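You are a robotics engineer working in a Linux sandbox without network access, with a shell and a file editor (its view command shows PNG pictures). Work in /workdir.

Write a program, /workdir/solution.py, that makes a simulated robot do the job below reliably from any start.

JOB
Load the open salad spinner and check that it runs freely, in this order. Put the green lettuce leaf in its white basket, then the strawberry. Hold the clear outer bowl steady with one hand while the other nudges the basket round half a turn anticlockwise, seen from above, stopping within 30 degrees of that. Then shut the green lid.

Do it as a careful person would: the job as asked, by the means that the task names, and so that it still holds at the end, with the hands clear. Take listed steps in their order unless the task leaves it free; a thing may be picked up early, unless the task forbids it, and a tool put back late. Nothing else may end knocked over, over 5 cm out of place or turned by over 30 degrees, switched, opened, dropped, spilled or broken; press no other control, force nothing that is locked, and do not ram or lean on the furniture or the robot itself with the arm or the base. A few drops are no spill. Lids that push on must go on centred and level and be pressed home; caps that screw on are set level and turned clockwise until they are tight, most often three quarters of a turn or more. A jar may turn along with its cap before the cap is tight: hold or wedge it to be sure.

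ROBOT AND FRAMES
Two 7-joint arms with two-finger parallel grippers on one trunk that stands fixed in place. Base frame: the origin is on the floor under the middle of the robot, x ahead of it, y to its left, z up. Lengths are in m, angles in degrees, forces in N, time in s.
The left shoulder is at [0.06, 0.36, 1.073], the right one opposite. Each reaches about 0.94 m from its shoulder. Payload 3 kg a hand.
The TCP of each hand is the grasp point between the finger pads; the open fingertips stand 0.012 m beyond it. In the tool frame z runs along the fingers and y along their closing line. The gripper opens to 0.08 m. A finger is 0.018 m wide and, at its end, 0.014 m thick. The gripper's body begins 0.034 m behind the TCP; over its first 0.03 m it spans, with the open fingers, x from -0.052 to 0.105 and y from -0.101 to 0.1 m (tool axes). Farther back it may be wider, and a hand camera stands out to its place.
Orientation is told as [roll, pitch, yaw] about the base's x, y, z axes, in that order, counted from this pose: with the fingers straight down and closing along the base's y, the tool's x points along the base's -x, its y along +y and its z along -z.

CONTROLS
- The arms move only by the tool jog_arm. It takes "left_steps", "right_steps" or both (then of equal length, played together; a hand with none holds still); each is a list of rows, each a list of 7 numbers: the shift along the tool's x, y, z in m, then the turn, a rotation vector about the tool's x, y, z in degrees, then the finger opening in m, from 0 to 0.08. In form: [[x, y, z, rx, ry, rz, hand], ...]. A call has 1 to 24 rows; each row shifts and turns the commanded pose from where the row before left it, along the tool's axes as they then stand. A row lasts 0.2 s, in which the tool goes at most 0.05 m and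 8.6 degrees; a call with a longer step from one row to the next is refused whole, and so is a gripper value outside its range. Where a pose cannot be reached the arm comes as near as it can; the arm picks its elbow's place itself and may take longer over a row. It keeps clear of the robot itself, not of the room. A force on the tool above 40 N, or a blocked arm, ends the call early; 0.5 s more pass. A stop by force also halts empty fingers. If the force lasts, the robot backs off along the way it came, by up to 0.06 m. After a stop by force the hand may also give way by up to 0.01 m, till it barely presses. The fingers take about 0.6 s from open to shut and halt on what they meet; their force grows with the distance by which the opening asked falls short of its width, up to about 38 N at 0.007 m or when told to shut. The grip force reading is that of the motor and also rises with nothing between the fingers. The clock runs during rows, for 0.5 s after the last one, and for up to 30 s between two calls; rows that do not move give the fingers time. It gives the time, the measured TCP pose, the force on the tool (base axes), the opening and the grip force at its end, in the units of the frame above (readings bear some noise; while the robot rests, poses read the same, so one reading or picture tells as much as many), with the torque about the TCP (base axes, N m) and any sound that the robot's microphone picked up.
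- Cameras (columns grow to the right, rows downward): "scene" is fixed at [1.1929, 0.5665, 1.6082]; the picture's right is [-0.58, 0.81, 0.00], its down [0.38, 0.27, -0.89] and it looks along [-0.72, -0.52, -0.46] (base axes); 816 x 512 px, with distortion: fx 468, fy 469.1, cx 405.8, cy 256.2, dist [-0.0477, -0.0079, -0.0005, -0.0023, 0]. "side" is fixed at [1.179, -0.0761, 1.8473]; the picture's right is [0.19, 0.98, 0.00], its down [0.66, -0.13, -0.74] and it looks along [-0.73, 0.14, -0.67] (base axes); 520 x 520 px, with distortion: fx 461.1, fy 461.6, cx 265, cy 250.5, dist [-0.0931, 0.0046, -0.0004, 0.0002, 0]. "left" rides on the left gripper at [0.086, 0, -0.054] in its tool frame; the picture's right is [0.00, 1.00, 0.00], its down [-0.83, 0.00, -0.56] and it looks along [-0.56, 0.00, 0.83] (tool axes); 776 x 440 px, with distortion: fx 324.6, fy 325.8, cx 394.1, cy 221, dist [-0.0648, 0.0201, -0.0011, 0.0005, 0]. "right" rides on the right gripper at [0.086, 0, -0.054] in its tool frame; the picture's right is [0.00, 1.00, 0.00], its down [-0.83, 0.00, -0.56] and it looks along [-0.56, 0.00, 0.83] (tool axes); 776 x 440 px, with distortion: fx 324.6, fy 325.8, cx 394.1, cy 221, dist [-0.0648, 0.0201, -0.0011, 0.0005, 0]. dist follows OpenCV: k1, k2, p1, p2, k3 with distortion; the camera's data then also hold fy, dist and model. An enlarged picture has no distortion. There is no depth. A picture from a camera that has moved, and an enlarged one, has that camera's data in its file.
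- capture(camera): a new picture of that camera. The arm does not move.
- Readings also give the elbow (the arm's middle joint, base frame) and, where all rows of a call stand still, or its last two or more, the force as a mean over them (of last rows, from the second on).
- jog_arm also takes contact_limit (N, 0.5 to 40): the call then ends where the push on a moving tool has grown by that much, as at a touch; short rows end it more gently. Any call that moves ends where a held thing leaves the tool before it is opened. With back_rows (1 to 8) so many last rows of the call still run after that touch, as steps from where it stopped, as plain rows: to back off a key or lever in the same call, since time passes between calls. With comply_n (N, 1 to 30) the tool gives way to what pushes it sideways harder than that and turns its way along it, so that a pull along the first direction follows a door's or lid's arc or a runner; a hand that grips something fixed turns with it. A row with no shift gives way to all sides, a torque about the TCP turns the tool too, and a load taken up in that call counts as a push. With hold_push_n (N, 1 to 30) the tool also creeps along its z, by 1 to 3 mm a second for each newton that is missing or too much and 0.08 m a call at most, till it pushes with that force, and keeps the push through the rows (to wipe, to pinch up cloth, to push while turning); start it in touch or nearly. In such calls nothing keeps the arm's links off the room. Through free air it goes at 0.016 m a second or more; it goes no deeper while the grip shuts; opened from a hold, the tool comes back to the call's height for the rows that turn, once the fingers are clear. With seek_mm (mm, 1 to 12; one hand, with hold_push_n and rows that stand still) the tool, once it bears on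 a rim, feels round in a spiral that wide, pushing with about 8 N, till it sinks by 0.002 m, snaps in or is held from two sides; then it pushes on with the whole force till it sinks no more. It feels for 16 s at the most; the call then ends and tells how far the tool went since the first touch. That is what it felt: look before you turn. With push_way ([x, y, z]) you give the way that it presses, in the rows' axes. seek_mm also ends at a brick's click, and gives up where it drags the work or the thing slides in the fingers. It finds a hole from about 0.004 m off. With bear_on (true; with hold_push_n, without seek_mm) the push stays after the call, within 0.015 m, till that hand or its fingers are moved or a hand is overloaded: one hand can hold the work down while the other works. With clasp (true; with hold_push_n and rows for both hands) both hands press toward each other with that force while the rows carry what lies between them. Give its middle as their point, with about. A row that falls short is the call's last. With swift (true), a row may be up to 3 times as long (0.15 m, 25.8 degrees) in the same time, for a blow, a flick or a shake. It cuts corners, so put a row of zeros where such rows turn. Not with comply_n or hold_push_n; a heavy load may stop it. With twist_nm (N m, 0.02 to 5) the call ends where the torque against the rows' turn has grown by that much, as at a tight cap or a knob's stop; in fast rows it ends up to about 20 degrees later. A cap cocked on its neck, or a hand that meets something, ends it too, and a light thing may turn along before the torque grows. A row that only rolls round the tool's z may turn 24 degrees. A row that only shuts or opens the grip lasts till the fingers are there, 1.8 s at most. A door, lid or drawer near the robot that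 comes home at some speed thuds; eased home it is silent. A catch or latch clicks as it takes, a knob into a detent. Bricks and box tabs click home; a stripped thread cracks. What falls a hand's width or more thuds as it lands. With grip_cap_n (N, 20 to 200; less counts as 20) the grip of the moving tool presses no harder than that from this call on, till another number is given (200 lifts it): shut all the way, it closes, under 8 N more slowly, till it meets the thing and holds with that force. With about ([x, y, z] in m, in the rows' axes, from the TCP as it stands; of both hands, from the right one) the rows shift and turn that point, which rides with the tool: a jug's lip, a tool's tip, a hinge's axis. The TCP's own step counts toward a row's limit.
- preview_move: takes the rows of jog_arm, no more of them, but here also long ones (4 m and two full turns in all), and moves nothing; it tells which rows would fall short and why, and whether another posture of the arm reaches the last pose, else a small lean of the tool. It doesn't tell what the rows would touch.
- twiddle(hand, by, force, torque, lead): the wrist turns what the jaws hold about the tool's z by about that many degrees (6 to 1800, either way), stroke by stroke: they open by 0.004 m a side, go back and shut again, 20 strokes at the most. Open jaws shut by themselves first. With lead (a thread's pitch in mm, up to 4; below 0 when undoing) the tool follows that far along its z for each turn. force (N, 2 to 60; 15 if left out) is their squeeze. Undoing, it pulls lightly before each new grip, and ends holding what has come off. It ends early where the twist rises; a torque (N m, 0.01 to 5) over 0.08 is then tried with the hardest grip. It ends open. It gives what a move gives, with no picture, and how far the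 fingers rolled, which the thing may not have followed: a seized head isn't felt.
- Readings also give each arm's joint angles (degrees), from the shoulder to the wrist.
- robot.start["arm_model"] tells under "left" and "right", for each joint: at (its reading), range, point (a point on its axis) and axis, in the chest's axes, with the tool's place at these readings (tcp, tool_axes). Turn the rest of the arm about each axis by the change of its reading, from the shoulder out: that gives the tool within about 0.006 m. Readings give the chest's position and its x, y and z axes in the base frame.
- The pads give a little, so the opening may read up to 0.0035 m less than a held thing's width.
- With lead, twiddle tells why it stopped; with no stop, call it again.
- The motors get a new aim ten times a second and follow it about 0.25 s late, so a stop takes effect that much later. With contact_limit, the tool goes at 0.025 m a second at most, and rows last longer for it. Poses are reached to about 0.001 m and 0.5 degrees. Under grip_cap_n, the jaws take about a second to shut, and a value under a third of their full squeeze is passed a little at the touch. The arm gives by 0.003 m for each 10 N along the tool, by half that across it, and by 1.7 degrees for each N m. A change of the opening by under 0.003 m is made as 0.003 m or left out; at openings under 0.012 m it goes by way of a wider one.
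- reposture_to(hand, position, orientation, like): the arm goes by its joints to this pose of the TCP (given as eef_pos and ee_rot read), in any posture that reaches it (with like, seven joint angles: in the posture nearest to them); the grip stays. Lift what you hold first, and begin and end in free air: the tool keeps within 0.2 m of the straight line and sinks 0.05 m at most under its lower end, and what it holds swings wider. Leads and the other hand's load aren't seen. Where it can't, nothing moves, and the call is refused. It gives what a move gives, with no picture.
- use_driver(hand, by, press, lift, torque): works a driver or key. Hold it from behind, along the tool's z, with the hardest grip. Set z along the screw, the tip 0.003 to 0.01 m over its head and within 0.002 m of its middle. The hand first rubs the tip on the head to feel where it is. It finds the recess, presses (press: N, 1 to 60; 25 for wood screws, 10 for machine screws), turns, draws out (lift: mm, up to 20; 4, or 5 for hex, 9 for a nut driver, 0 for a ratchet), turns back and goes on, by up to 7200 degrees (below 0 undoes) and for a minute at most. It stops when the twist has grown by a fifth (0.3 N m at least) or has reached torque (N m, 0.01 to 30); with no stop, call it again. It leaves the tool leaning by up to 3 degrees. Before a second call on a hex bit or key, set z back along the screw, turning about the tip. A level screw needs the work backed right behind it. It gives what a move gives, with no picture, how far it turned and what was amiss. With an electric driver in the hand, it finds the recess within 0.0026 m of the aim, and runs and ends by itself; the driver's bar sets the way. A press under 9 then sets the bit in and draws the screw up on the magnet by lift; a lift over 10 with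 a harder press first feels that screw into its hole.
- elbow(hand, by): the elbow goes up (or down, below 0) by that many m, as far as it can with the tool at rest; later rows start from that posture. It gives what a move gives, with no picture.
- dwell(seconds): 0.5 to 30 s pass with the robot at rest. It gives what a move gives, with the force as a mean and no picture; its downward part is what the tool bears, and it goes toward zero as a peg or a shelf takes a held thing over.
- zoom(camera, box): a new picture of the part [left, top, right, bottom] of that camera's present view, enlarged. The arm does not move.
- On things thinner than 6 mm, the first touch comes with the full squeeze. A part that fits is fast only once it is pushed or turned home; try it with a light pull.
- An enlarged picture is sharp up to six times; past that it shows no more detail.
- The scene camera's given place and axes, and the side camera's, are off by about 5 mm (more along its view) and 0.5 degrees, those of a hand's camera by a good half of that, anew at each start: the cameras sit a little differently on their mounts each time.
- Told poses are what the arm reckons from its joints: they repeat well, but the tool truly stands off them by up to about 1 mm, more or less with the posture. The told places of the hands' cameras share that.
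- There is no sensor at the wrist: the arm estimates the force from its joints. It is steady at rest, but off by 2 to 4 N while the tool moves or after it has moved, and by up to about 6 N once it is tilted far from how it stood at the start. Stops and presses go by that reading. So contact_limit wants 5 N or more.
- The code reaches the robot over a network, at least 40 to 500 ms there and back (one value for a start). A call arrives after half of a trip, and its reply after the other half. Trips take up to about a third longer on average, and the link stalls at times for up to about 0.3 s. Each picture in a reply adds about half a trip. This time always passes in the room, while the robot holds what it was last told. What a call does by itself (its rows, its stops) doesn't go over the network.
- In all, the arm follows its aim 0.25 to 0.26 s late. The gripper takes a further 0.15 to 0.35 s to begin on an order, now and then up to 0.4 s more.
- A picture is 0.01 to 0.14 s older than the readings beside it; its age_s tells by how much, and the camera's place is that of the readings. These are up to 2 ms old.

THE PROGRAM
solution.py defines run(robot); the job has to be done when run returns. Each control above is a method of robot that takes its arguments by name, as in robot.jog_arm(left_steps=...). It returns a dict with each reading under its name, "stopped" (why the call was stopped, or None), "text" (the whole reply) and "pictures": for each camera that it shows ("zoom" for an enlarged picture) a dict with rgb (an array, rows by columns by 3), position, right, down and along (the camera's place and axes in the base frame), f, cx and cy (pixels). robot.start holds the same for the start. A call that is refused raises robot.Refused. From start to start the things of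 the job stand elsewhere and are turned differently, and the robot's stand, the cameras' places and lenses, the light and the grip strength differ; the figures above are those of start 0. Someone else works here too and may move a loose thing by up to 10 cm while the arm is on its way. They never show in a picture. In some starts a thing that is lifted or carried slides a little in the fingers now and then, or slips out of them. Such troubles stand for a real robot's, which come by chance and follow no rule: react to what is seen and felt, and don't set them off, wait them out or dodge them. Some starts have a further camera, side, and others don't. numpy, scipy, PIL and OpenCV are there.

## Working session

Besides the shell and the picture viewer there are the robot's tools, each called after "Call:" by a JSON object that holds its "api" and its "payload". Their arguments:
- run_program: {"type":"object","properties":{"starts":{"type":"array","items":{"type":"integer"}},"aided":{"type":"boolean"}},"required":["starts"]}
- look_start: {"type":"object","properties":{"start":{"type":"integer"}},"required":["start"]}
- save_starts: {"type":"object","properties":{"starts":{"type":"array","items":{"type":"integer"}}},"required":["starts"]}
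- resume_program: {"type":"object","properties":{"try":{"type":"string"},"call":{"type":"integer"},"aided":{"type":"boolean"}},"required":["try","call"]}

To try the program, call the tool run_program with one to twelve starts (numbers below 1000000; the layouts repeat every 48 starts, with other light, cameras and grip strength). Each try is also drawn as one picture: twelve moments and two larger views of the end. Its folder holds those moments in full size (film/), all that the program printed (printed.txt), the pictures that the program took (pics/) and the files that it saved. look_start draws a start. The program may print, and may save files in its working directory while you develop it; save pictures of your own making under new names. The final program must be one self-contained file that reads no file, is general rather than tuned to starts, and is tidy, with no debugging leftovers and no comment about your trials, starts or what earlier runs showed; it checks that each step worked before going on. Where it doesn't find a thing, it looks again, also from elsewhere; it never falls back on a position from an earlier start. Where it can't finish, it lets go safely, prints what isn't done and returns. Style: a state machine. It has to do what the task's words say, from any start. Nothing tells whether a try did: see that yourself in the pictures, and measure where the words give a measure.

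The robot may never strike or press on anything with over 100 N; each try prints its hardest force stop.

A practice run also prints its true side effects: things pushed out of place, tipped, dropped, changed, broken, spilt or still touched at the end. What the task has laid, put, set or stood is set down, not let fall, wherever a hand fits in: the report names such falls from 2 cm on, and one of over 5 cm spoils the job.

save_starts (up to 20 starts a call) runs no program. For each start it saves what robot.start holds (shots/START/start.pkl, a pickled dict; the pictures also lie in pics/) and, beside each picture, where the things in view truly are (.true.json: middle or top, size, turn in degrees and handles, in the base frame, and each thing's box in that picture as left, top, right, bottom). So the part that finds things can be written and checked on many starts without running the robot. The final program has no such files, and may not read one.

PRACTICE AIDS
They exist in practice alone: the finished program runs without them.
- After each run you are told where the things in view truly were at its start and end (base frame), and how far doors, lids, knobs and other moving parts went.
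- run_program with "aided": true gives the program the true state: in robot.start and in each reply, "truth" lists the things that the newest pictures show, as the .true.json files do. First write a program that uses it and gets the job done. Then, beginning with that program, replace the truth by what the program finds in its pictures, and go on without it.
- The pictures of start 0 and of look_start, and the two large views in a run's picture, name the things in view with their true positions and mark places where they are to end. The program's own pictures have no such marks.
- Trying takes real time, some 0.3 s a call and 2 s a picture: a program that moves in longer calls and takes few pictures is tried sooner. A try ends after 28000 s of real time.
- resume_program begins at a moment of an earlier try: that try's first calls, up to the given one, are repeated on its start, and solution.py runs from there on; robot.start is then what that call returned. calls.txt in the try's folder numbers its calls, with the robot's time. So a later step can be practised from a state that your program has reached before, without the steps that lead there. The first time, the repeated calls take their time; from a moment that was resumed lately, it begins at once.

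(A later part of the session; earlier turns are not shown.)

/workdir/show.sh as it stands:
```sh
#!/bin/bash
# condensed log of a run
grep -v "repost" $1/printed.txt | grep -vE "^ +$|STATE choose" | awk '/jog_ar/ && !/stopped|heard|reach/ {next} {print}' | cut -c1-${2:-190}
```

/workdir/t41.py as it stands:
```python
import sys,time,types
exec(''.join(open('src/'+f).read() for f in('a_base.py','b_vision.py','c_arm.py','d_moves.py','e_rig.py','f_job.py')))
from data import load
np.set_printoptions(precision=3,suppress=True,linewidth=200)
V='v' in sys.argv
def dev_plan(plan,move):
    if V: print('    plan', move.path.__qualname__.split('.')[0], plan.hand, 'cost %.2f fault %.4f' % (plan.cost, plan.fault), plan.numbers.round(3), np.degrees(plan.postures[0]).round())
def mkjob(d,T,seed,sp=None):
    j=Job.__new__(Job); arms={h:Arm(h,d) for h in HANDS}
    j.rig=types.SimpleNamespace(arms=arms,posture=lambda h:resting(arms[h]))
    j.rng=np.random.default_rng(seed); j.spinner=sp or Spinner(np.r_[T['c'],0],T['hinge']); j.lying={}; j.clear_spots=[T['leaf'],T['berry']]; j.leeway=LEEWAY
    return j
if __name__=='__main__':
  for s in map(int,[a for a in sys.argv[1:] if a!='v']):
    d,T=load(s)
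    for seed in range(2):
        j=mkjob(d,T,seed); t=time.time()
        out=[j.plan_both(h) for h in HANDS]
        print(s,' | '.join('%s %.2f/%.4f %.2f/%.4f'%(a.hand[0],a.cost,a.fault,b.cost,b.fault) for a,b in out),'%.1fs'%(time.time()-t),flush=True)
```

```bash
cd /workdir; ./show.sh runs/058_start549 230 | sed -n 1,200p; cat t50.py; cat t51.py
```

```text
        truth leaf ([0.733, -0.27, 0.904], -46.0, 0) | strawberry ([0.741, 0.407, 0.914], 150.0, 0) | spinner ([0.654, 0.2, 0.964], 9.0, 0) | basket -0.0 | lid 105.0
STATE survey 0.0
    spinner score 2.99
    spinner [0.6543 0.1935] 99.3 ERR [-0.7  0.5] 0.4
    food lettuce leaf [ 0.7419 -0.2644] 42 w 4.04 eyes 4 ERR [8.9 5.6] -2
    food strawberry [0.7444 0.4085] 0 w 1.33 eyes 2 ERR [3.4 1.5] -60
STATE pick 0.0
    plan grasping right cost 2.87 fault 0.0000 [-0.109 -0.315  0.    -0.     0.003  0.006  0.   ] [ 13.  14.  -8. 113.  17.  39. -42.]
    plan placing right cost 2.07 fault 0.0005 [-1.926  0.154  0.32   0.01  -0.002  0.963] [  33.   49.   22.   46.  -31.   73. -197.]
    food lettuce leaf [ 0.7454 -0.2577] 42 w 0.79 eyes 1 ERR [12.4 12.3] -2
    plan grasping right cost 2.58 fault 0.0000 [-0.109 -0.315  0.    -0.     0.003  0.006  0.   ] [ 13.  15.  -7. 112.  17.  39. -41.]
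        truth leaf ([0.705, -0.2, 0.904], -38.0, 0)
    food lettuce leaf [ 0.7109 -0.1853] 60 w 0.56 eyes 1 ERR [ 5.9 14.7] 8
pick: the lettuce leaf has been moved
STATE recover 16.8
STATE survey 19.9
    spinner score 0.93
    spinner [0.6543 0.1935] 99.3 ERR [-0.7  0.5] 0.4
    food lettuce leaf [ 0.7146 -0.1845] 54 w 2.54 eyes 3 ERR [ 9.6 15.5] 2
    food strawberry [0.7449 0.4093] 0 w 1.82 eyes 3 ERR [3.9 2.3] -60
STATE pick 19.9
    plan grasping right cost 0.26 fault 0.0000 [ 0.014 -0.068  0.    -0.    -0.006  0.     0.008] [  3.  24.  14.  95.  -4.  58. -38.]
    plan placing right cost 1.51 fault 0.0000 [-2.683  0.226 -0.369  0.001 -0.     0.96 ] [  43.   46.   -2.   50.   20.   67. -172.]
    food lettuce leaf [ 0.7131 -0.1873] 54 w 0.82 eyes 1 ERR [ 8.1 12.7] 2
    plan grasping right cost 0.14 fault 0.0000 [ 0.014 -0.068  0.    -0.    -0.006  0.     0.008] [  3.  24.  13.  96.  -3.  58. -38.]
    food lettuce leaf [ 0.7145 -0.1862] 54 w 0.77 eyes 1 ERR [ 9.5 13.8] 2
        forces 0.6 0.2
        forces 1.2 2.0 1.6 1.1 1.0
STATE place 60.0
        truth leaf ([0.652, 0.234, 1.109], 119.0, 27)
    ring score 0.32
    spinner [0.6561 0.1917] 99.3 ERR [ 1.1 -1.3] 0.4
    plan placing right cost 1.27 fault 0.0004 [-2.683  0.226 -0.369  0.001 -0.     0.96 ] [  41.   46.    2.   50.   17.   67. -171.]
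        truth leaf ([0.654, 0.232, 0.956], 119.0, 27) | basket 0.1
STATE inspect 76.5
    plan looking right cost 0.54 fault 0.0000 [ 0.896  0.092 -2.135  0.419] [  38.   35.    4.   52.    7.   65. -198.]
        truth leaf ([0.656, 0.236, 0.92], 115.0, 0) | basket -0.0
    ring score 0.65
    spinner [0.6552 0.1926] 99.3 ERR [ 0.2 -0.4] 0.4
    lid score 0.32
    spinner [0.6552 0.1926] 99.2 ERR [ 0.2 -0.4] 0.2
    contents ['1.13', '0.00'] turned 0 true -0.0
STATE pick 78.1
    plan grasping left cost 7.88 fault 0.0033 [ 2.377  0.999 -0.209  0.    -0.023 -0.01   0.037] [ -72.   55.   60.  100. -155.  -18.  -99.]
    plan placing left cost 1.67 fault 0.0006 [-0.805  0.129 -0.296 -0.003  0.003  0.959] [ -7.  21.  25.  91.   3.  85. -28.]
    plan grasping right cost 7.26 fault 0.1532 [ 0.213 -1.049  0.138  0.    -0.042 -0.041  0.035] [ 68.  83. -59.  35.  25.  25.  45.]
    REFUSED swing
    POSTURE asked [ -72.   55.   60.  100. -155.  -18.  -99.] got [ -71.   53.   56.  102. -145.  -19. -108.]
    food strawberry [0.7405 0.4058] 65 w 0.95 eyes 1 ERR [-0.5 -1.2] 5
    plan grasping left cost 17.56 fault 0.0044 [ 1.208  0.983 -0.196  0.    -0.004 -0.002  0.04 ] [ -87.   66.   72.  125.  -68.    5. -199.]
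pick: the left hand has no room for it
STATE recover 104.8
STATE survey 104.8
    spinner score 0.84
    spinner [0.6552 0.1926] 99.2 ERR [ 0.2 -0.4] 0.2
    food strawberry [0.7405 0.406 ] 65 w 2.56 eyes 3 ERR [-0.5 -1. ] 5
STATE pick 104.8
    plan grasping left cost 19.63 fault 0.0047 [ 1.35   0.992 -0.106  0.     0.001 -0.002  0.015] [ -90.   58.   72.  130.  -58.   -0. -200.]
    plan grasping right cost 7.21 fault 0.1461 [-3.6    0.911  0.098  0.    -0.019  0.018  0.013] [  64.   81.  -47.   32.   31.   26. -164.]
pick: the strawberry seems out of reach
STATE seek 104.8
    plan looking left cost 0.78 fault 0.0000 [ 0.39   0.07  -2.679  0.28 ] [-63.  34.  98. 118. -68.  68. -92.]
    ring score 0.49
    spinner [0.6556 0.1916] 99.2 ERR [ 0.6 -1.4] 0.2
    lid score 0.13
    spinner [0.6556 0.1916] 99.9 ERR [ 0.6 -1.4] 0.9
    contents ['1.15', '0.00'] turned 0 true -0.0
    plan looking left cost 0.61 fault 0.0000 [0.651 0.126 3.49  0.511] [ -62.   34.   87.   73.  -49.   79. -143.]
    food strawberry [0.7435 0.4057] 0 w 0.81 eyes 1 ERR [ 2.5 -1.3] -60
STATE pick 137.8
    plan grasping left cost 7.23 fault 0.0053 [ 2.389  0.99  -0.195  0.    -0.026 -0.007  0.029] [ -87.   60.   68.  128.  -64.   -2. -200.]
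    plan grasping right cost 6.90 fault 0.1463 [ 0.328 -1.222 -0.081  0.     0.035  0.018  0.002] [ 72.  87. -61.  29.  -6.  32.  77.]
pick: the strawberry seems out of reach
STATE seek 137.8
    plan looking left cost 0.58 fault 0.0000 [ 0.652  0.08  -2.441  0.42 ] [-55.  23.  95.  96. -53.  83. -96.]
    ring score 0.59
    spinner [0.6558 0.1911] 99.9 ERR [ 0.8 -1.9] 0.9
    lid score 0.29
    spinner [0.6558 0.1911] 99.8 ERR [ 0.8 -1.9] 0.8
    contents ['1.12', '0.00'] turned 0 true -0.0
    plan looking left cost 0.54 fault 0.0000 [0.778 0.124 3.6   0.521] [ -59.   30.   81.   71.  -46.   80. -139.]
    food strawberry [0.7441 0.4047] 0 w 0.88 eyes 1 ERR [ 3.1 -2.3] -60
STATE pick 150.2
    plan grasping left cost 7.76 fault 0.0036 [ 2.363  1.003 -0.209  0.    -0.042 -0.011  0.025] [ -76.   55.   61.  102. -155.  -19. -101.]
    plan placing left cost 1.63 fault 0.0005 [-1.127  0.083  0.292  0.002 -0.003  0.96 ] [-31.  19.  55. 105. -35.  60. -27.]
    plan grasping right cost 5.43 fault 0.1493 [ 1.195 -0.692 -0.084  0.    -0.028  0.023  0.031] [ 40.  65.  18.  47.  -8.  22. -18.]
    REFUSED swing
    food strawberry [0.7404 0.4056] 75 w 0.97 eyes 1 ERR [-0.6 -1.4] 15
    plan grasping left cost 11.64 fault 0.0090 [-2.517  0.544 -0.123  0.     0.008 -0.011  0.012] [ 34.  60. -56.  54.  18.  98. -77.]
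pick: the left hand has no room for it
STATE recover 166.4
STATE survey 166.4
    spinner score 0.84
    spinner [0.6558 0.1911] 99.8 ERR [ 0.8 -1.9] 0.8
    food strawberry [0.7405 0.4054] 75 w 2.60 eyes 3 ERR [-0.5 -1.6] 15
STATE pick 166.4
    plan grasping left cost 14.67 fault 0.0043 [ 1.043  0.982 -0.209  0.    -0.006 -0.006  0.035] [ -87.   62.   70.  126.  -65.    2. -200.]
    plan grasping right cost 17.56 fault 0.1506 [-1.128 -1.155  0.147  0.    -0.05  -0.07   0.032] [ 58.  81. -43.  26. -10.  24.  63.]
pick: the strawberry seems out of reach
STATE seek 166.4
    plan looking left cost 0.79 fault 0.0000 [ 0.435  0.069 -2.693  0.28 ] [-62.  40.  99. 118. -72.  71. -91.]
    ring score 0.48
    spinner [0.6559 0.1916] 99.8 ERR [ 0.9 -1.4] 0.8
    lid score 0.14
    spinner [0.6559 0.1916] 100.1 ERR [ 0.9 -1.4] 1.1
    contents ['1.15', '0.00'] turned 0 true -0.0
    plan looking left cost 0.61 fault 0.0000 [ 0.734  0.124 -2.597  0.51 ] [ -57.   39.   92.   69.  -62.   88. -130.]
    food strawberry [0.744  0.4056] 0 w 0.89 eyes 1 ERR [ 3.  -1.4] -60
STATE pick 196.4
    plan grasping left cost 7.44 fault 0.0039 [ 2.378  1.007 -0.209  0.    -0.021 -0.029  0.032] [ -72.   55.   59.   97. -155.  -21.  -98.]
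    plan placing left cost 1.60 fault 0.0005 [-1.258  0.119  0.294 -0.003 -0.003  0.959] [-36.  20.  60. 106. -39.  60. -33.]
    plan grasping right cost 7.05 fault 0.1454 [ 0.56  -1.007 -0.017  0.     0.035  0.056  0.027] [ 69.  83. -46.  33.  16.  21.  38.]
    food strawberry [0.7407 0.4053] 65 w 0.92 eyes 1 ERR [-0.3 -1.7] 5
    plan grasping left cost 10.94 fault 0.0062 [-0.405  0.362 -0.209  0.     0.017  0.012  0.043] [-59.  87. 101.  78. -65. 100.  68.]
pick: the left hand has no room for it
STATE recover 214.7
STATE survey 214.7
    spinner score 0.84
    spinner [0.6559 0.1916] 100.1 ERR [ 0.9 -1.4] 1.1
    food strawberry [0.7406 0.4053] 65 w 2.56 eyes 3 ERR [-0.4 -1.7] 5
STATE pick 214.7
    plan grasping left cost 18.57 fault 0.0046 [ 1.236  0.989 -0.202  0.    -0.037 -0.     0.048] [ -85.   60.   66.  127.  -64.   -3. -200.]
    plan grasping right cost 8.85 fault 0.1477 [-0.55  -0.933 -0.037  0.     0.06  -0.04   0.   ] [ 67.  63. -30.  66.   2.   6.  30.]
pick: the strawberry seems out of reach
STATE seek 214.7
    plan looking left cost 0.80 fault 0.0000 [ 0.393  0.077 -2.675  0.28 ] [-62.  35.  97. 117. -68.  68. -93.]
    ring score 0.53
    spinner [0.6555 0.1915] 100.1 ERR [ 0.5 -1.5] 1.1
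    lid score 0.13
    spinner [0.6555 0.1915] 100.0 ERR [ 0.5 -1.5] 1.1
    contents ['1.14', '0.00'] turned 0 true -0.0
    plan looking left cost 0.60 fault 0.0000 [0.783 0.121 3.6   0.511] [ -62.   34.   88.   73.  -52.   81. -136.]
    food strawberry [0.7432 0.4051] 0 w 0.84 eyes 1 ERR [ 2.2 -1.9] -60
STATE pick 247.4
    plan grasping left cost 10.37 fault 0.0040 [ 0.744  0.37  -0.204  0.     0.016  0.049  0.019] [-64.  87. 103.  80. -65. 102.  67.]
    plan grasping right cost 7.02 fault 0.1449 [-2.741  1.209 -0.035  0.    -0.024 -0.025  0.036] [  74.   84.  -59.   45.    3.   11. -115.]
pick: the strawberry seems out of reach
STATE seek 247.4
    plan looking left cost 0.58 fault 0.0000 [ 0.626  0.08  -2.443  0.42 ] [-55.  25.  96.  95. -55.  85. -95.]
    ring score 0.65
    spinner [0.656  0.1916] 100.0 ERR [ 1.  -1.4] 1.1
    lid score 0.28
    spinner [0.656  0.1916] 100.0 ERR [ 1.  -1.4] 1.1
    contents ['1.12', '0.00'] turned 0 true -0.0
    plan looking left cost 0.54 fault 0.0000 [ 0.781  0.129 -2.549  0.511] [ -54.   33.   82.   68.  -54.   86. -130.]
    food strawberry [0.744  0.4051] 0 w 0.88 eyes 1 ERR [ 3.  -1.9] -60
STATE pick 260.0
    plan grasping left cost 11.66 fault 0.0024 [-1.555 -0.406 -0.144  0.     0.049 -0.063  0.047] [-69.  89. 100.  85. -65. 100. -69.]
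    plan placing left cost 1.69 fault 0.0001 [-0.852  0.115 -0.296 -0.002  0.003  0.96 ] [ -4.  20.  21.  90.   4.  85. -31.]
    plan grasping right cost 6.92 fault 0.1415 [ 3.329  1.166 -0.142  0.     0.022 -0.02   0.01 ] [  71.   82.  -58.   35.    4.   24. -114.]
    food strawberry [0.7426 0.4028] 55 w 0.81 eyes 1 ERR [ 1.6 -4.2] -5
    plan grasping left cost 10.56 fault 0.0020 [-0.219  0.394 -0.209  0.     0.007  0.003  0.05 ] [-55.  87. 100.  72. -64. 100.  66.]
    POSTURE asked [-69.  73. 112.  73. -55.  99. -13.] got [-72.  64. 103.  75. -43.  93. -18.]
    food strawberry [0.7414 0.4072] 55 w 0.91 eyes 1 ERR [0.4 0.2] -5
    plan grasping left cost 9.98 fault 0.0018 [-0.218  0.382 -0.195  0.     0.009  0.003  0.044] [-55.  87. 101.  72. -66. 101.  66.]
    food strawberry [0.7415 0.4072] 55 w 0.90 eyes 1 ERR [0.5 0.2] -5
    plan grasping left cost 10.17 fault 0.0017 [-0.236  0.377 -0.202  0.     0.01   0.008  0.05 ] [-57.  87. 100.  74. -66. 100.  66.]
    food strawberry [0.7414 0.4073] 55 w 0.92 eyes 1 ERR [0.4 0.3] -5
    plan grasping left cost 10.27 fault 0.0017 [-0.254  0.374 -0.209  0.     0.004  0.014  0.041] [-57.  87. 100.  72. -65. 101.  63.]
pick: things keep moving
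STATE recover 290.2
STATE survey 290.2
    spinner score 0.80
    spinner [0.656  0.1916] 100.0 ERR [ 1.  -1.4] 1.1
    food strawberry [0.7413 0.4073] 55 w 2.56 eyes 3 ERR [0.3 0.3] -5
STATE pick 290.2
    plan grasping left cost 9.86 fault 0.0023 [-2.813 -0.419 -0.041  0.    -0.022 -0.006  0.03 ] [-54.  85. 101.  71. -64. 103. -84.]
    plan placing left cost 1.60 fault 0.0003 [-1.096  0.108 -0.297  0.001  0.002  0.959] [ -1.  21.  20.  89.   1.  88. -44.]
    plan grasping right cost 11.89 fault 0.1495 [ 0.828 -0.836 -0.209  0.     0.06  -0.043  0.   ] [ 24.  65.  32.  55.  16.  26. -78.]
    food strawberry [0.7409 0.4037] 55 w 0.92 eyes 1 ERR [-0.1 -3.3] -5
    plan grasping left cost 9.47 fault 0.0022 [-2.92  -0.436  0.002  0.    -0.022 -0.019  0.033] [-57.  86. 102.  75. -64. 103. -88.]
    food strawberry [0.7416 0.4034] 10 w 0.92 eyes 1 ERR [ 0.6 -3.6] -50
        forces 1.0 0.6 0.3 0.9 0.6
        forces 1.3 1.1 1.3 1.1 1.5
STATE place 366.5
        truth strawberry ([0.631, 0.182, 1.071], -157.0, 35)
    ring score 0.23
    spinner [0.6554 0.1908] 100.0 ERR [ 0.4 -2.2] 1.1
    plan placing left cost 1.12 fault 0.0003 [-1.096  0.108 -0.297  0.001  0.002  0.959] [ -1.  21.  20.  89.   1.  88. -44.]
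        truth strawberry ([0.63, 0.181, 0.956], -157.0, 35)
STATE inspect 385.3
    plan looking left cost 0.55 fault 0.0000 [ 1.624  0.081 -1.584  0.293] [  7.  21.  24.  85. -34.  91. -56.]
        truth leaf ([0.656, 0.236, 0.92], 116.0, 0) | strawberry ([0.621, 0.185, 0.93], -153.0, 0) | basket 0.1
    ring score 0.45
    spinner [0.656  0.1923] 100.0 ERR [ 1.  -0.7] 1.1
    lid score 0.00
    spinner [0.656  0.1923] 100.0 ERR [ 1.  -0.7] 1.1
    contents ['1.15', '0.73'] turned 0 true 0.1
STATE hold 387.9
    plan nudging right cost 1.13 fault 0.0005 [-1.229 -2.535  0.067  0.091] [ 17.  39.  31.  66. -20.  73. -84.]
    plan holding left cost 1.61 fault 0.0000 [ 0.927 -0.125 -0.241] [  4. -19.  10. 140.  -8.  43.  76.]
    plan nudging left cost 0.97 fault 0.0000 [ 3.109 -3.487  0.022  0.024] [  6.  -6.   9. 124.   3.  61. -23.]
    plan holding right cost 1.29 fault 0.0001 [-2.936  0.512 -0.027] [ 15.  57.  44.  37. -25.  90.  15.]
    ring score 0.38
    spinner [0.6559 0.1932] 100.0 ERR [0.9 0.2] 1.1
    plan holding right cost 0.13 fault 0.0002 [-2.936  0.512 -0.027] [ 16.  57.  42.  36. -23.  90.  14.]
STATE nudge 413.2
    plan nudging left cost 0.93 fault 0.0000 [ 3.109 -3.487  0.022  0.024] [  8.  -6.   7. 124.   3.  61. -23.]
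       427.3 left jog_ar at [0.5589 0.2224 1.0257] off [-0.2 -0.4  6.7] F [-0.4 -0.2  1.1] gap 0.0000/0.0000 10.9 N stopped in row 12 (left hand): the force on the tool changed by as much as was asked; the 
STATE inspect 476.0
exec(open('t41.py').read().split("if __name__")[0])
def dev_print(*a): pass
def leaf_sighting(T,noise=None):
    a=rad(T['leaf_yaw']+90); p=T['leaf']+0.008*heading(np.array(a))
    return Sighting(p,a)
def show(p): return '%s c%5.1f f%.4f pitch%4.0f askew%4.0f toward%5.1f'%(p.hand[0],p.cost,p.fault,np.degrees(p.numbers[1]),np.degrees(wrap(2*p.numbers[0])/2),1000*p.numbers[3]*np.cos(p.numbers[0])*np.sign(p.numbers[1]))
if __name__=='__main__':
  for s in map(int,[a for a in sys.argv[1:] if a!='v']):
    d,T=load(s); j=mkjob(d,T,0); j.loaded=[]
    j.lying={LEAF:leaf_sighting(T),BERRY:Sighting(T['berry'],rad(T['berry_yaw']+90))}
    out=[]
    for food,h in((LEAF,'right'),(BERRY,'left')):
        p=j.plan(h,grasping(food,j.lying[food],LEEWAY),without=food); out.append(show(p))
    print(s,' | '.join(out),flush=True)
exec(open('t50.py').read().split("if __name__=='__main__':\n  for s")[0])
def binding(w,p,move):
    q=p.postures
    fingers=np.vstack([mirrored(FINGER+(0,move.opening/2,0,0),(1,-1,1))])
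    parts=dict(zip(('links','hull','palm','fing'),w.arm.spheres(q,HULL,w.arm.palm,fingers)))
    th={'counter':lambda p:p[...,2]-COUNTER_Z,'bowl':w.spinner.to_bowl,'lid':lambda p:w.spinner.to_lid(p)}
    out=[]
    for n in('links','palm','fing'):
        for k,f in th.items():
            if (n,k)==('fing','counter'): continue
            r=(f(parts[n][0])-parts[n][1]).min()
            if r<0.02: out.append('%s-%s %.1f'%(n,k,r*1000))
    out.append('stray %.0f'%(1000*w.stray(parts['links'],parts['hull']).max()))
    lim=np.minimum(q-w.arm.low,w.arm.high-q).min(0)
    out+=['j%d'%(i+1) for i in np.flatnonzero(lim<0.02)]
    return ' '.join(out)
if __name__=='__main__':
  for s in map(int,[a for a in sys.argv[1:] if a!='v']):
    d,T=load(s); j=mkjob(d,T,0); j.loaded=[]
    j.lying={LEAF:leaf_sighting(T),BERRY:Sighting(T['berry'],rad(T['berry_yaw']+90))}
    food,h=(BERRY,'left') if s in(17,21,29) else (LEAF,'right')
    print(s,'spinner',T['c'],'%.0f'%np.degrees(T['hinge']),food.name,j.lying[food].position[:2],'%.0f'%np.degrees(wrap(j.lying[food].axis)))
    for lee in(0.05,0.2):
        mv=grasping(food,j.lying[food],lee); p=j.plan(h,mv,without=food)
        print('   ',lee,show(p),binding(j.world(h,resting(j.rig.arms[OTHER[h]]),food),p,mv),flush=True)
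```

Call:
{"api": "look_start", "payload": {"start": 645}}

```text
time_s: 0.0
left_eef_pos: [0.4011, 0.2732, 1.4407]
left_ee_rot: [0.0, 0.0, 0.1]
left_wrist_force: [0.0, 0.0, 0.0]
left_torque: [0.0, 0.0, 0.0]
left_finger_gap: 0.0799
left_grasp_force: 0.0
left_joint angles: [5.6, -21.5, 5.5, 83.9, 2.3, 117.5, 11.8]
left_elbow: [0.0201, 0.3559, 1.3972]
right_eef_pos: [0.4016, -0.0852, 1.4008]
right_ee_rot: [0.0, 0.0, 0.0]
right_wrist_force: [0.0, 0.0, 0.0]
right_torque: [0.0, 0.0, 0.0]
right_finger_gap: 0.0799
right_grasp_force: 0.1
right_joint angles: [25.2, -11.8, 10.9, 81.6, 2.4, 110.0, 36.7]
right_elbow: [0.0673, -0.3401, 1.3991]
chest position: [0.0, 0.0, 1.073]
chest axes: [[1.0, 0.0004, 0.0], [-0.0004, 1.0, 0.0], [0.0, 0.0, 1.0]]
pictures: runs/059_start645/pics/000_scene.png, runs/059_start645/pics/000_right.png, runs/059_start645/pics/000_left.png, runs/059_start645/pics/000_side.png
```

```bash
cd /workdir; cat src/b_vision.py
```

```text
# ---------------------------------------------------------------- vision

# Where the dark pad meets the light finger, on the open finger at +y (tool frame).
PAD_EDGES = np.array([[[0.0062, 0.05074, 0.0072], [0.0062, 0.05082, -0.0036]],
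                      [[0.0062, 0.04724, -0.0068], [0.0062, 0.04224, -0.0118]]])


class View:
    """One picture with its camera and the colour maps drawn from it."""

    def __init__(self, picture, shift=0.0, fixed=False):
        self.position = np.asarray(picture["position"]) + shift
        self.axes = np.array([picture[k] for k in ("right", "down", "along")])
        self.focal = np.array([picture["f"], picture.get("fy", picture["f"])])
        self.middle = np.array([picture["cx"], picture["cy"]])
        self.dist = np.array(picture.get("dist", np.zeros(5)), float)
        self.fixed = fixed
        self.rgb = cv2.GaussianBlur(np.asarray(picture["rgb"], np.float32), (0, 0), 0.7)
        hue, saturation, value = cv2.split(cv2.cvtColor(self.rgb, cv2.COLOR_RGB2HSV))
        self.light = np.log(self.rgb.min(2) + 15)
        self.green = (np.clip((32 - np.abs(hue - 94)) / 6, 0, 1) * np.clip((saturation - 0.2) / 0.12, 0, 1)
                      * np.clip((value - 35) / 20, 0, 1))
        self.leafy = (np.abs(hue - 88) < 26) & (saturation > 0.3) & (value > 70)
        self.sepals = (np.abs(hue - 95) < 35) & (saturation > 0.42) & (value > 25)
        self.red = ((hue < 9) | (hue > 340)) & (saturation > 0.5) & (value > 50)

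    def colour_of(self, food):
        return self.leafy if food is LEAF else self.red

    def project(self, points):
        """Pixel places of points; those out of the lens's field land far outside the picture."""
        d = (points - self.position) @ self.axes.T
        depth = np.maximum(d[..., 2], 1e-3)
        x, y = d[..., 0] / depth, d[..., 1] / depth
        r2 = np.minimum(x * x + y * y, 2.5)
        k1, k2, p1, p2, k3 = self.dist
        scale = 1 + r2 * (k1 + r2 * (k2 + r2 * k3))
        inside = r2 < 2.5
        bent = np.stack([x * scale + inside * (2 * p1 * x * y + p2 * (r2 + 2 * x * x)),
                         y * scale + inside * (2 * p2 * x * y + p1 * (r2 + 2 * y * y))], -1)
        return np.clip(self.middle + self.focal * bent, -2e4, 2e4)

    def rays(self, pixels):
        """Directions through pixels, of unit depth."""
        matrix = np.array([[self.focal[0], 0, self.middle[0]], [0, self.focal[1], self.middle[1]], [0, 0, 1]])
        flat = cv2.undistortPoints(np.asarray(pixels, float).reshape(-1, 1, 2), matrix, self.dist)[:, 0]
        return np.c_[flat, np.ones(len(flat))] @ self.axes

    def shows(self, pixels):
        return ((pixels > 1) & (pixels < np.array(self.light.shape[::-1]) - 2)).all(-1)

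    @staticmethod
    def sample(image, pixels):
        return map_coordinates(image, [pixels[..., 1], pixels[..., 0]], output=np.float32, order=1, mode="nearest")

    def across(self, points, tangents):
        """Pixel places of points on a curve, and the curve's unit normals in the picture."""
        pixels = self.project(points)
        way = unit(self.project(points + 1e-3 * tangents) - pixels)
        return pixels, np.stack([way[..., 1], -way[..., 0]], -1)

    def pixels_for(self, size, points):
        return np.maximum(size * self.focal[0] / norm(points - self.position), 1.5)[..., None]


def climb(score, start, spans, rounds, count=7):
    """The best point of score, by ever finer grids round the best one so far."""
    best, spans = np.array(start, float), np.array(spans, float)
    for _ in range(rounds):
        tried = best + grid(*(np.linspace(-s, s, count) for s in spans))
        values = score(tried)
        best, spans = tried[np.argmax(values)], spans * 3 / count
    return best, values.max()


def mount_error(picture, position, rot):
    """How far a hand's camera sits from its told place (tool axes), from the look of the open fingers."""
    view = View(picture)
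    along = np.linspace(0, 1, 10)[:, None, None]
    edge = (PAD_EDGES[:, 0] + along * np.diff(PAD_EDGES, axis=1)[:, 0]).reshape(-1, 3)
    way = np.tile(unit(np.diff(PAD_EDGES, axis=1)[:, 0]), (10, 1))
    points, tangents = (np.r_[v, v * (1, -1, 1)] for v in (edge, way))
    side = np.sign(points[:, 1:2])

    def score(shifts):
        pixels, normal = view.across(position + (points - shifts[:, None]) @ rot.T, tangents @ rot.T)
        step = (view.sample(view.light, pixels + 1.2 * side * normal)
                - view.sample(view.light, pixels - 1.2 * side * normal))
        return np.tanh(step / 0.6).mean(1)

    rough, _ = climb(score, np.zeros(3), [0.009] * 3, 1, count=31)
    shift, value = climb(score, rough, [0.0008] * 3, 3)
    return shift if value > 0.45 else np.zeros(3)


def ring_score(view, centres, width=0.0038):
    """How well a thin white ring shows round each of these axes."""
    a = np.linspace(0, 2 * np.pi, 72, endpoint=False)
    points = centres[:, None] + RING_R * heading(a) + RING_Z * Z
    pixels, normal = view.across(points, heading(a + np.pi / 2))
    aside = normal * view.pixels_for(width, points)
    on, before, after = (view.sample(view.light, pixels + k * aside) for k in (0, -1, 1))
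    return (np.tanh((on - np.maximum(before, after)) / 0.25).clip(0) * view.shows(pixels)).mean(1)


def lid_score(view, centres, facings, angles, width=0.004):
    """How well the edge of a green disc shows, for each of these places of the lid."""
    hinge, radial, lateral, top = (v[..., None, :] for v in lid_frame(centres, facings, angles))
    a = np.linspace(0.25, 2 * np.pi - 0.25, 48)[:, None]
    middle, out = hinge + HINGE_R * radial, np.cos(a) * radial + np.sin(a) * lateral
    sight = middle + LID_R * out - view.position
    face = -np.sign((sight * out).sum(-1) * (sight * top).sum(-1))[..., None]
    points = middle + LID_R * out + face * LID_HALF * top
    pixels, normal = view.across(points, np.cos(a) * lateral - np.sin(a) * radial)
    normal *= np.sign(((pixels - view.project(middle)) * normal).sum(-1))[..., None]
    score = 0
    for k in (0.5, 1.0):
        aside = k * normal * view.pixels_for(width, points)
        score = score + view.sample(view.green, pixels - aside) - view.sample(view.green, pixels + aside)
    return (score / 2 * view.shows(pixels)).mean(-1)


def fit_spinner(views, guess, span, swing):
    """The spinner's place near a guess that suits the pictures best, and its score."""
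    def score(tried, width):
        centres = tried * (1, 1, 0)
        return sum((0.5 if view.fixed else 1.0) * (lid_score(view, centres, tried[:, 2], guess.lid, width)
                                                   + 2 * ring_score(view, centres)) for view in views)

    best, _ = climb(lambda t: score(t, span / 2), [*guess.centre[:2], guess.facing], [span, span, swing], 2)
    best, value = climb(lambda t: score(t, 0.004), best, [span / 3, span / 3, swing / 3], 3)
    return Spinner(best * (1, 1, 0), wrap(best[2]), guess.lid), value


def lid_angle(views, spinner):
    """How far the lid stands open."""
    angles = np.linspace(0, LID_OPEN, 106)
    return angles[np.argmax(sum(lid_score(view, spinner.centre, spinner.facing, angles) for view in views))]


def find_spinner(views, known=None):
    """Search for the spinner: wide open anywhere, or with its lid moved where it is known.  Gives it with its score."""
    hinge, radial, _, _ = lid_frame(np.zeros(3), 0.0, LID_OPEN)
    setback, _, height = hinge + HINGE_R * radial
    middles = grid(np.arange(0.1, 1.2, 0.02), np.arange(-1.0, 1.0, 0.02), [height])
    votes = sum(view.sample(view.green, view.project(middles)) * view.shows(view.project(middles)) for view in views)
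    middles = middles[votes >= min(0.5 * votes.max(), 1.5)][:1500]
    facings = np.tile(np.linspace(-np.pi, np.pi, 30, endpoint=False), len(middles))
    centres = np.repeat(middles, 30, 0) * (1, 1, 0) - setback * heading(facings)
    scores = sum(lid_score(view, centres, facings, LID_OPEN, 0.025) for view in views)
    fits = []
    for lid, doubt in ((known.lid, 0.0), (lid_angle(views, known), 0.1)) if known else ():
        spinner, score = fit_spinner(views, replace(known, lid=lid), 0.012, rad(4))
        fits.append((spinner, score - doubt))
    for _ in range(4):
        i = np.argmax(scores)
        fits.append(fit_spinner(views, Spinner(centres[i], facings[i]), 0.03, rad(10)))
        scores[norm(centres - centres[i]) < 0.06] = -np.inf
    return max(fits, key=lambda fit: fit[1])


def centre_on_ring(view, spinner):
    """The spinner with its axis set right from a close picture, or None where the ring does not show there."""
    def score(tried):
        return ring_score(view, np.c_[tried, np.zeros(len(tried))])

    rough, _ = climb(score, spinner.centre[:2], [0.018] * 2, 1, count=25)
    best, value = climb(score, rough, [0.002] * 2, 3)
    dev_print("    ring score %.2f" % value)  # dev
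    if value > 0.15 and norm(best - spinner.centre[:2]) < 0.015:
        return replace(spinner, centre=np.r_[best, 0])
    return None


def face_by_lid(view, spinner):
    """The spinner with its facing set right from a close picture, or None where the lid's edge does not show there."""
    (facing,), value = climb(lambda tried: lid_score(view, spinner.centre, tried[:, 0], spinner.lid),
                             [spinner.facing], [rad(5)], 2, count=21)
    dev_print("    lid score %.2f" % value)  # dev
    return replace(spinner, facing=facing) if value > 0.1 else None


@dataclass(frozen=True)
class Sighting:
    position: np.ndarray
    axis: float                       # the direction of the thing's length
    weight: float = 1.0
    axis_known: bool = True           # a strawberry's shows only from close by
    eyes: int = 1                     # from how many places it was seen


def hidden_by_lid(view, spinner):
    mask = np.zeros(view.light.shape, np.uint8)
    for part in spinner.outlines():
        part = part[(part - view.position) @ view.axes[2] > 0.01]
        if len(part) > 2:
            cv2.fillConvexPoly(mask, cv2.convexHull(view.project(part).astype(np.int32)), 1)
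    return mask > 0


def berry_axis(view, position, pixels):
    """Which way a lying strawberry's crown points, by the outline of its red pixels and by the sepals near them."""
    axes, ways = rad(np.arange(0, 360, 5.0)), heading(np.linspace(0, 2 * np.pi, 24, endpoint=False))
    body = (BERRY_PROFILE[:, :1, None] * X + BERRY_PROFILE[:, 1:, None] * np.roll(ways, 1, 1)).reshape(-1, 3)
    scale = 1000 * (position - view.position) @ view.axes[2] / view.focal[0]      # millimetres to a pixel
    outlines = view.project(position + body @ turn(Z, axes).swapaxes(1, 2))
    waves = np.fft.rfft((pixels @ ways[:, :2].T).max(0) - (outlines @ ways[:, :2].T).max(1))
    waves[:, :2] = 0                  # size and place do not count
    misfit = np.abs(np.fft.irfft(waves)).mean(1)
    sepals = np.argwhere(cv2.erode(view.sepals.astype(np.uint8), np.ones((2, 2))))[:, ::-1] - 0.5
    sepals = sepals[norm(sepals - view.project(position)) * scale < 26]
    if len(sepals):
        crowns = view.project(position + BERRY_CROWN * heading(axes))
        misfit += 0.1 * min(len(sepals) * scale ** 2 / 80, 1) * norm(crowns - np.median(sepals, 0))
    return axes[np.argmin(misfit)]


def sightings(view, food, spinner, ground=COUNTER_Z):
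    """Patches of the picture that have this food's colour, and about its size if they lie on the ground."""
    hidden = hidden_by_lid(view, spinner)
    mask = (view.leafy & ~hidden if food is LEAF else view.red).astype(np.uint8)
    bridge = 3 if food is LEAF else int(0.008 * view.focal[0] / (view.position[2] - ground)) | 3      # spans a sepal
    mask = cv2.morphologyEx(mask, cv2.MORPH_CLOSE, np.ones((bridge, bridge)))
    mask = cv2.morphologyEx(mask, cv2.MORPH_OPEN, np.ones((2, 2)))
    count, labels, stats, _ = cv2.connectedComponentsWithStats(mask)
    near_lid = cv2.dilate(hidden.astype(np.uint8), np.ones((3, 3))) > 0
    found = []
    for label in np.flatnonzero(stats[:, cv2.CC_STAT_AREA] >= 20)[1:]:
        patch = (labels == label).astype(np.uint8)
        if food is BERRY:
            cv2.fillConvexPoly(patch, cv2.convexHull(cv2.findNonZero(patch)), 1)
        rows, columns = np.nonzero(patch)
        pixels = np.c_[columns, rows] - 0.5
        rays = view.rays(pixels)
        if unit(rays)[:, 2].max() > -0.05:
            continue
        depth = (ground + food.height / 2 - view.position[2]) / rays[:, 2]
        if food is LEAF:
            points = view.position + depth[:, None] * rays
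            position = np.average(points, 0, depth ** 3)
            spread, axes = np.linalg.eigh(np.cov(points[:, :2].T, aweights=depth ** 3))
            misfit = np.log(4 * np.sqrt(spread + 1e-9) / (food.width, food.length)) / (0.35, 0.25)
            axis = np.arctan2(axes[1, 1], axes[0, 1])
            skew = np.average(((points - position) @ heading(axis)) ** 3, 0, depth ** 3) / spread[1] ** 1.5
            position = position - np.clip(0.036 * skew, -0.01, 0.01) * heading(axis)      # to its widest place
        else:
            solid = norm(rays) ** -3 / view.focal.prod()
            sight = unit(np.average(unit(rays), 0, solid))
            distance = (ground + food.height / 2 - view.position[2]) / sight[2]
            position = view.position + distance * sight
            axis = berry_axis(view, position, pixels) if distance < 0.3 else None
            outline = 4 * np.sqrt(np.linalg.eigvalsh(np.cov(unit(rays).T))[1:] + 1e-9)
            sizes = np.r_[2 * np.sqrt(solid.sum() / np.pi), outline] * distance
            misfit = np.log(sizes / (0.029, 0.027, 0.032)) / 0.3
        cut = near_lid[rows, columns].any() or not view.shows(pixels).all()
        weight = np.exp(-0.5 * (misfit ** 2).sum()) * (0.5 if cut else 1.0)
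        if weight > 0.02 and position[0] > 0.1 and norm(position[:2]) < 1.25:
            found.append(Sighting(position, axis or 0.0, weight, axis is not None))
    return found


def find_food(views, food, spinner):
    """The place on the counter where most pictures agree that the food lies, or None."""
    seen = [(s, view) for view in views for s in sightings(view, food, spinner)
            if 0.1 < norm(s.position[:2] - spinner.centre[:2]) < 0.8]
    best = None
    for one, _ in seen:
        group = [(s, view) for s, view in seen if norm(s.position - one.position) < 0.04]
        eyes = len({tuple(view.position.round(1)) for _, view in group})
        support = sum(s.weight for s, _ in group) + 0.3 * (eyes - 1)
        if support > 0.3 and (best is None or support > best.weight):
            trust = np.array([s.weight * ((view.position - s.position)[2] / norm(view.position - s.position) ** 2) ** 2
                              * (0.3 if view.fixed else 1.0) for s, view in group])
            axis = trust @ [s.axis_known * np.exp(2j * s.axis) for s, _ in group]
            position = np.average([s.position for s, _ in group], 0, trust)
            best = Sighting(position, np.angle(axis) / 2, support, axis != 0, eyes)
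    return best


def between_fingers(view, food, position, rot):
    """Whether a hand's own picture shows this food between its pads."""
    spots = position + grid(*[np.linspace(-0.008, 0.008, 5)] * 2, [0.005]) @ rot.T
    return view.sample(view.colour_of(food).astype(np.float32), view.project(spots)).mean() > 0.15


class Contents:
    """What a picture from above shows in the basket, mapped by radius and bearing."""
    RADII, BEARINGS = np.arange(0.001, 0.088, 0.002), rad(np.arange(360.0))
    SPOTS = RADII[:, None, None] * heading(BEARINGS)
    AREAS = RADII[:, None] * 0.002 * rad(1)

    def __init__(self, view, spinner):
        self.centre, self.maps = spinner.centre, {}
        for food, mask in ((LEAF, view.leafy & ~hidden_by_lid(view, spinner)), (BERRY, view.red)):
            pixels = view.project(spinner.centre + self.SPOTS + (FLOOR_Z + food.height / 2) * Z)
            share = view.sample(mask.astype(np.float32), pixels) * view.shows(pixels)
            self.maps[food] = share * self.AREAS / (np.pi / 4 * food.length * food.width)

    def holds(self, food):
        return self.maps[food].sum() > 0.25

    def length_of(self, food):
        """The two ends of the food's middle line."""
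        spots, weights = self.SPOTS.reshape(-1, 3), self.maps[food].ravel()
        spread, axes = np.linalg.eigh(np.cov(spots.T, aweights=weights))
        return self.centre + np.average(spots, 0, weights) + np.outer((-1.5, 1.5), np.sqrt(spread[2]) * axes[:, 2])

    def turned_since(self, before, expected):
        """The angle near the expected one by which the contents have gone round, anticlockwise."""
        match = 0.1 * np.cos(self.BEARINGS - expected)
        for food, worth in ((LEAF, 1.0), (BERRY, 0.5)):
            now, then = (np.fft.rfft(np.sqrt(contents.maps[food])) for contents in (self, before))
            match = match + worth * np.fft.irfft(now * then.conj()).sum(0)
        return expected + wrap(self.BEARINGS[np.argmax(match)] - expected)
```

View /workdir/runs/059_start645/pics/000_side.png

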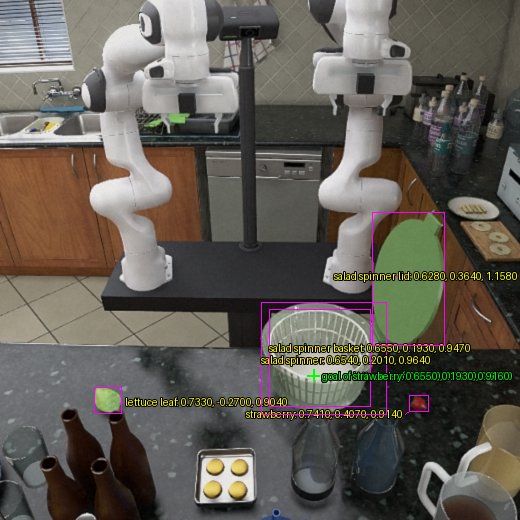

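View /workdir/runs/059_start645/pics/000_scene.png

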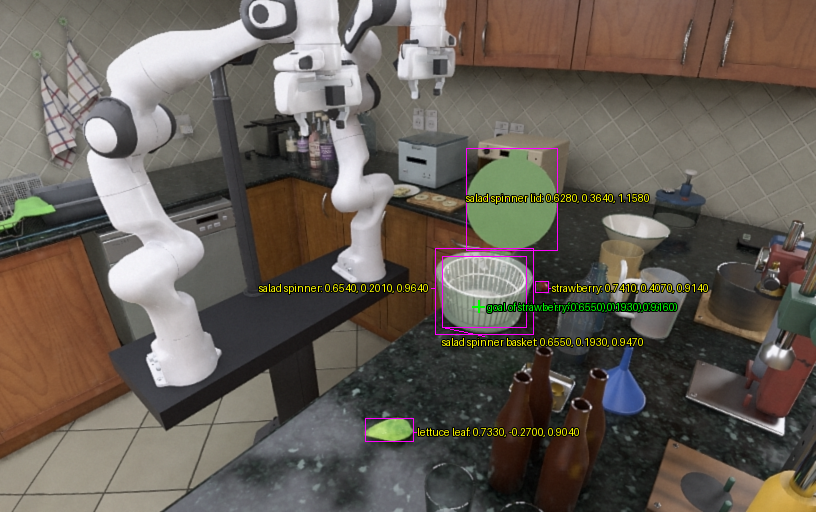

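```bash
cd /workdir; ls runs/058_start597; head -c 1500 runs/058_start597/calls.txt; echo; grep -n "blocked" -B6 runs/058_start597/printed.txt | cut -c1-250 | head -40; cat t41.py | head -60
```

```text
calls.txt
film
film.png
pics
printed.txt
solution.py
1 7.6 s reposture_to
2 9.2 s reposture_to
3 10.5 s jog_arm
4 12.3 s reposture_to
5 14.1 s reposture_to
6 14.2 s capture
7 18.3 s jog_arm
8 18.5 s capture
9 20.6 s jog_arm
10 23.0 s jog_arm
11 24.2 s jog_arm
12 25.5 s jog_arm
13 26.9 s jog_arm
14 28.1 s jog_arm
15 29.4 s jog_arm
16 30.8 s jog_arm
17 32.1 s jog_arm
18 33.3 s jog_arm
19 35.0 s jog_arm
20 36.2 s jog_arm
21 37.4 s jog_arm
22 38.9 s jog_arm
23 40.1 s jog_arm
24 41.4 s jog_arm
25 42.8 s jog_arm
26 44.1 s jog_arm
27 45.3 s jog_arm
28 46.7 s jog_arm
29 48.0 s jog_arm
30 49.2 s jog_arm
31 50.6 s jog_arm
32 51.9 s jog_arm
33 53.1 s jog_arm
34 54.2 s dwell
35 55.4 s dwell
36 56.5 s dwell
37 57.7 s dwell
38 59.3 s jog_arm
39 60.5 s jog_arm
40 61.7 s jog_arm
41 62.8 s dwell
42 63.9 s dwell
43 65.1 s dwell
44 66.2 s dwell
45 68.8 s jog_arm
46 70.8 s reposture_to
47 72.8 s reposture_to
48 75.4 s reposture_to
49 75.5 s capture
50 82.4 s jog_arm
51 82.5 s capture
52 84.3 s jog_arm
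53 87.5 s jog_arm
54 89.1 s reposture_to
55 89.2 s capture
56 99.2 s reposture_to
57 102.2 s reposture_to
58 104.4 s reposture_to
59 107.5 s jog_arm
60 109.5 s reposture_to
61 111.1 s reposture_to
62 112.6 s reposture_to
63 114.0 s reposture_to
64 115.6 s reposture_to
65 117.6 s reposture_to
66 119.2 s reposture_to
67 119.3 s capture
68 126.8 s reposture_to
69 127.0 s capture
70 131.0 s jog_arm
71 131.2 s capture
72 133.9 s jog_arm
73 135.4 s jog_arm
74 138.0 s jog_arm
75 138.2 s capture
76 138.4 s capture
77 138.6 s capture
78 138.8 s capture
79 149
94-    plan grasping left cost 15.82 fault 0.0039 [ 1.136  1.006 -0.208  0.    -0.012 -0.013  0.011] [ -76.   52.   62.  102. -155.  -21.  -99.]
95-       126.8 left repost at [0.6666 0.4685 0.9811] off [ 0.1 -0.1 -0.3] F [ 0.5 -3.5  0.8] gap 0.0590/0.0590 0.1 N 
96-    food strawberry [0.7403 0.4084] 70 w 0.97 eyes 1 ERR [-0.7  1.4] 10
97-    plan grasping left cost 15.99 fault 0.0037 [ 1.151  1.006 -0.209  0.    -0.008 -0.017  0.009] [ -76.   51.   62.  102. -154.  -21.  -99.]
98-       131.0 left jog_ar at [0.7102 0.4256 0.9568] off [-0.6  0.2 -0.2] F [ 0.4 -3.   0.3] gap 0.0590/0.0590 0.1 N 
99-    food strawberry [0.7405 0.4078] 70 w 0.95 eyes 1 ERR [-0.5  0.8] 10
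100:       133.9 left jog_ar at [0.7369 0.4115 0.9248] off [0.2 1.  4.9] F [ 0.3 -3.4 -0.7] gap 0.0590/0.0590 0.2 N stopped in row 2 (left hand): the arm was blocked (forearm on something outside); the comm
101:pick: stopped in row 2 (left hand): the arm was blocked (forearm on something outside); the commanded pose is now the measured one
--
228-       258.7 left jog_ar at [0.6907 0.443  0.9593] off [-0.  -0.5  0.1] F [ 0.3 -3.   0.8] gap 0.0590/0.0590 0.3 N 
229-       259.8 left repost at [0.6689 0.4627 0.9569] off [ 0.2  0.6 -0.1] F [ 0.7 -3.1  0.1] gap 0.0590/0.0590 0.1 N 
230-    food strawberry [0.7407 0.4079] 65 w 0.99 eyes 1 ERR [-0.3  0.9] 5
231-    plan grasping left cost 17.77 fault 0.0030 [ 1.217  0.997 -0.209  0.    -0.018 -0.005  0.032] [ -73.   54.   60.  101. -154.  -20. -100.]
232-       263.5 left jog_ar at [0.7118 0.4256 0.957 ] off [ 0.1  0.2 -0. ] F [ 1.1 -3.  -0.1] gap 0.0590/0.0590 0.1 N 
233-    food strawberry [0.7402 0.4077] 65 w 0.95 eyes 1 ERR [-0.8  0.7] 5
234:       266.4 left jog_ar at [0.7357 0.4123 0.9246] off [-1.4  2.2  4.5] F [-0.1 -2.3 -0.2] gap 0.0590/0.0590 0.0 N stopped in row 2 (left hand): the arm was blocked (forearm on something outside); the comm
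235:pick: stopped in row 2 (left hand): the arm was blocked (forearm on something outside); the commanded pose is now the measured one
import sys,time,types
exec(''.join(open('src/'+f).read() for f in('a_base.py','b_vision.py','c_arm.py','d_moves.py','e_rig.py','f_job.py')))
from data import load
np.set_printoptions(precision=3,suppress=True,linewidth=200)
V='v' in sys.argv
def dev_plan(plan,move):
    if V: print('    plan', move.path.__qualname__.split('.')[0], plan.hand, 'cost %.2f fault %.4f' % (plan.cost, plan.fault), plan.numbers.round(3), np.degrees(plan.postures[0]).round())
def mkjob(d,T,seed,sp=None):
    j=Job.__new__(Job); arms={h:Arm(h,d) for h in HANDS}
    j.rig=types.SimpleNamespace(arms=arms,posture=lambda h:resting(arms[h]))
    j.rng=np.random.default_rng(seed); j.spinner=sp or Spinner(np.r_[T['c'],0],T['hinge']); j.lying={}; j.clear_spots=[T['leaf'],T['berry']]; j.leeway=LEEWAY
    return j
if __name__=='__main__':
  for s in map(int,[a for a in sys.argv[1:] if a!='v']):
    d,T=load(s)
    for seed in range(2):
        j=mkjob(d,T,seed); t=time.time()
        out=[j.plan_both(h) for h in HANDS]
        print(s,' | '.join('%s %.2f/%.4f %.2f/%.4f'%(a.hand[0],a.cost,a.fault,b.cost,b.fault) for a,b in out),'%.1fs'%(time.time()-t),flush=True)
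```

```bash
cd /workdir; grep -l "was blocked" runs/*/printed.txt; grep -h "was blocked" runs/*/printed.txt | grep -v "^pick" | cut -c1-220 | head -30
```

```text
runs/004_start0/printed.txt
runs/058_start597/printed.txt
 right t 35.9 [0.6148, 0.0763, 1.0601] [-0.2, -0.1, -0.2] F [-0.8, -1.4, 0.8] gap 0.0 29.8 stopped in row 5 (right hand): the arm was blocked (forearm on something outside); the commanded pose is now the measured one
lid 60 left t 88.4 [0.3189, 0.2799, 1.3537] [-1.7, -0.8, -72.4] F [0.0, -0.7, -2.4] gap 0.0 29.1 stopped in row 4 (left hand): the arm was blocked (forearm on something outside); the commanded pose is now the measured on
       133.9 left jog_ar at [0.7369 0.4115 0.9248] off [0.2 1.  4.9] F [ 0.3 -3.4 -0.7] gap 0.0590/0.0590 0.2 N stopped in row 2 (left hand): the arm was blocked (forearm on something outside); the comm
       266.4 left jog_ar at [0.7357 0.4123 0.9246] off [-1.4  2.2  4.5] F [-0.1 -2.3 -0.2] gap 0.0590/0.0590 0.0 N stopped in row 2 (left hand): the arm was blocked (forearm on something outside); the comm
```

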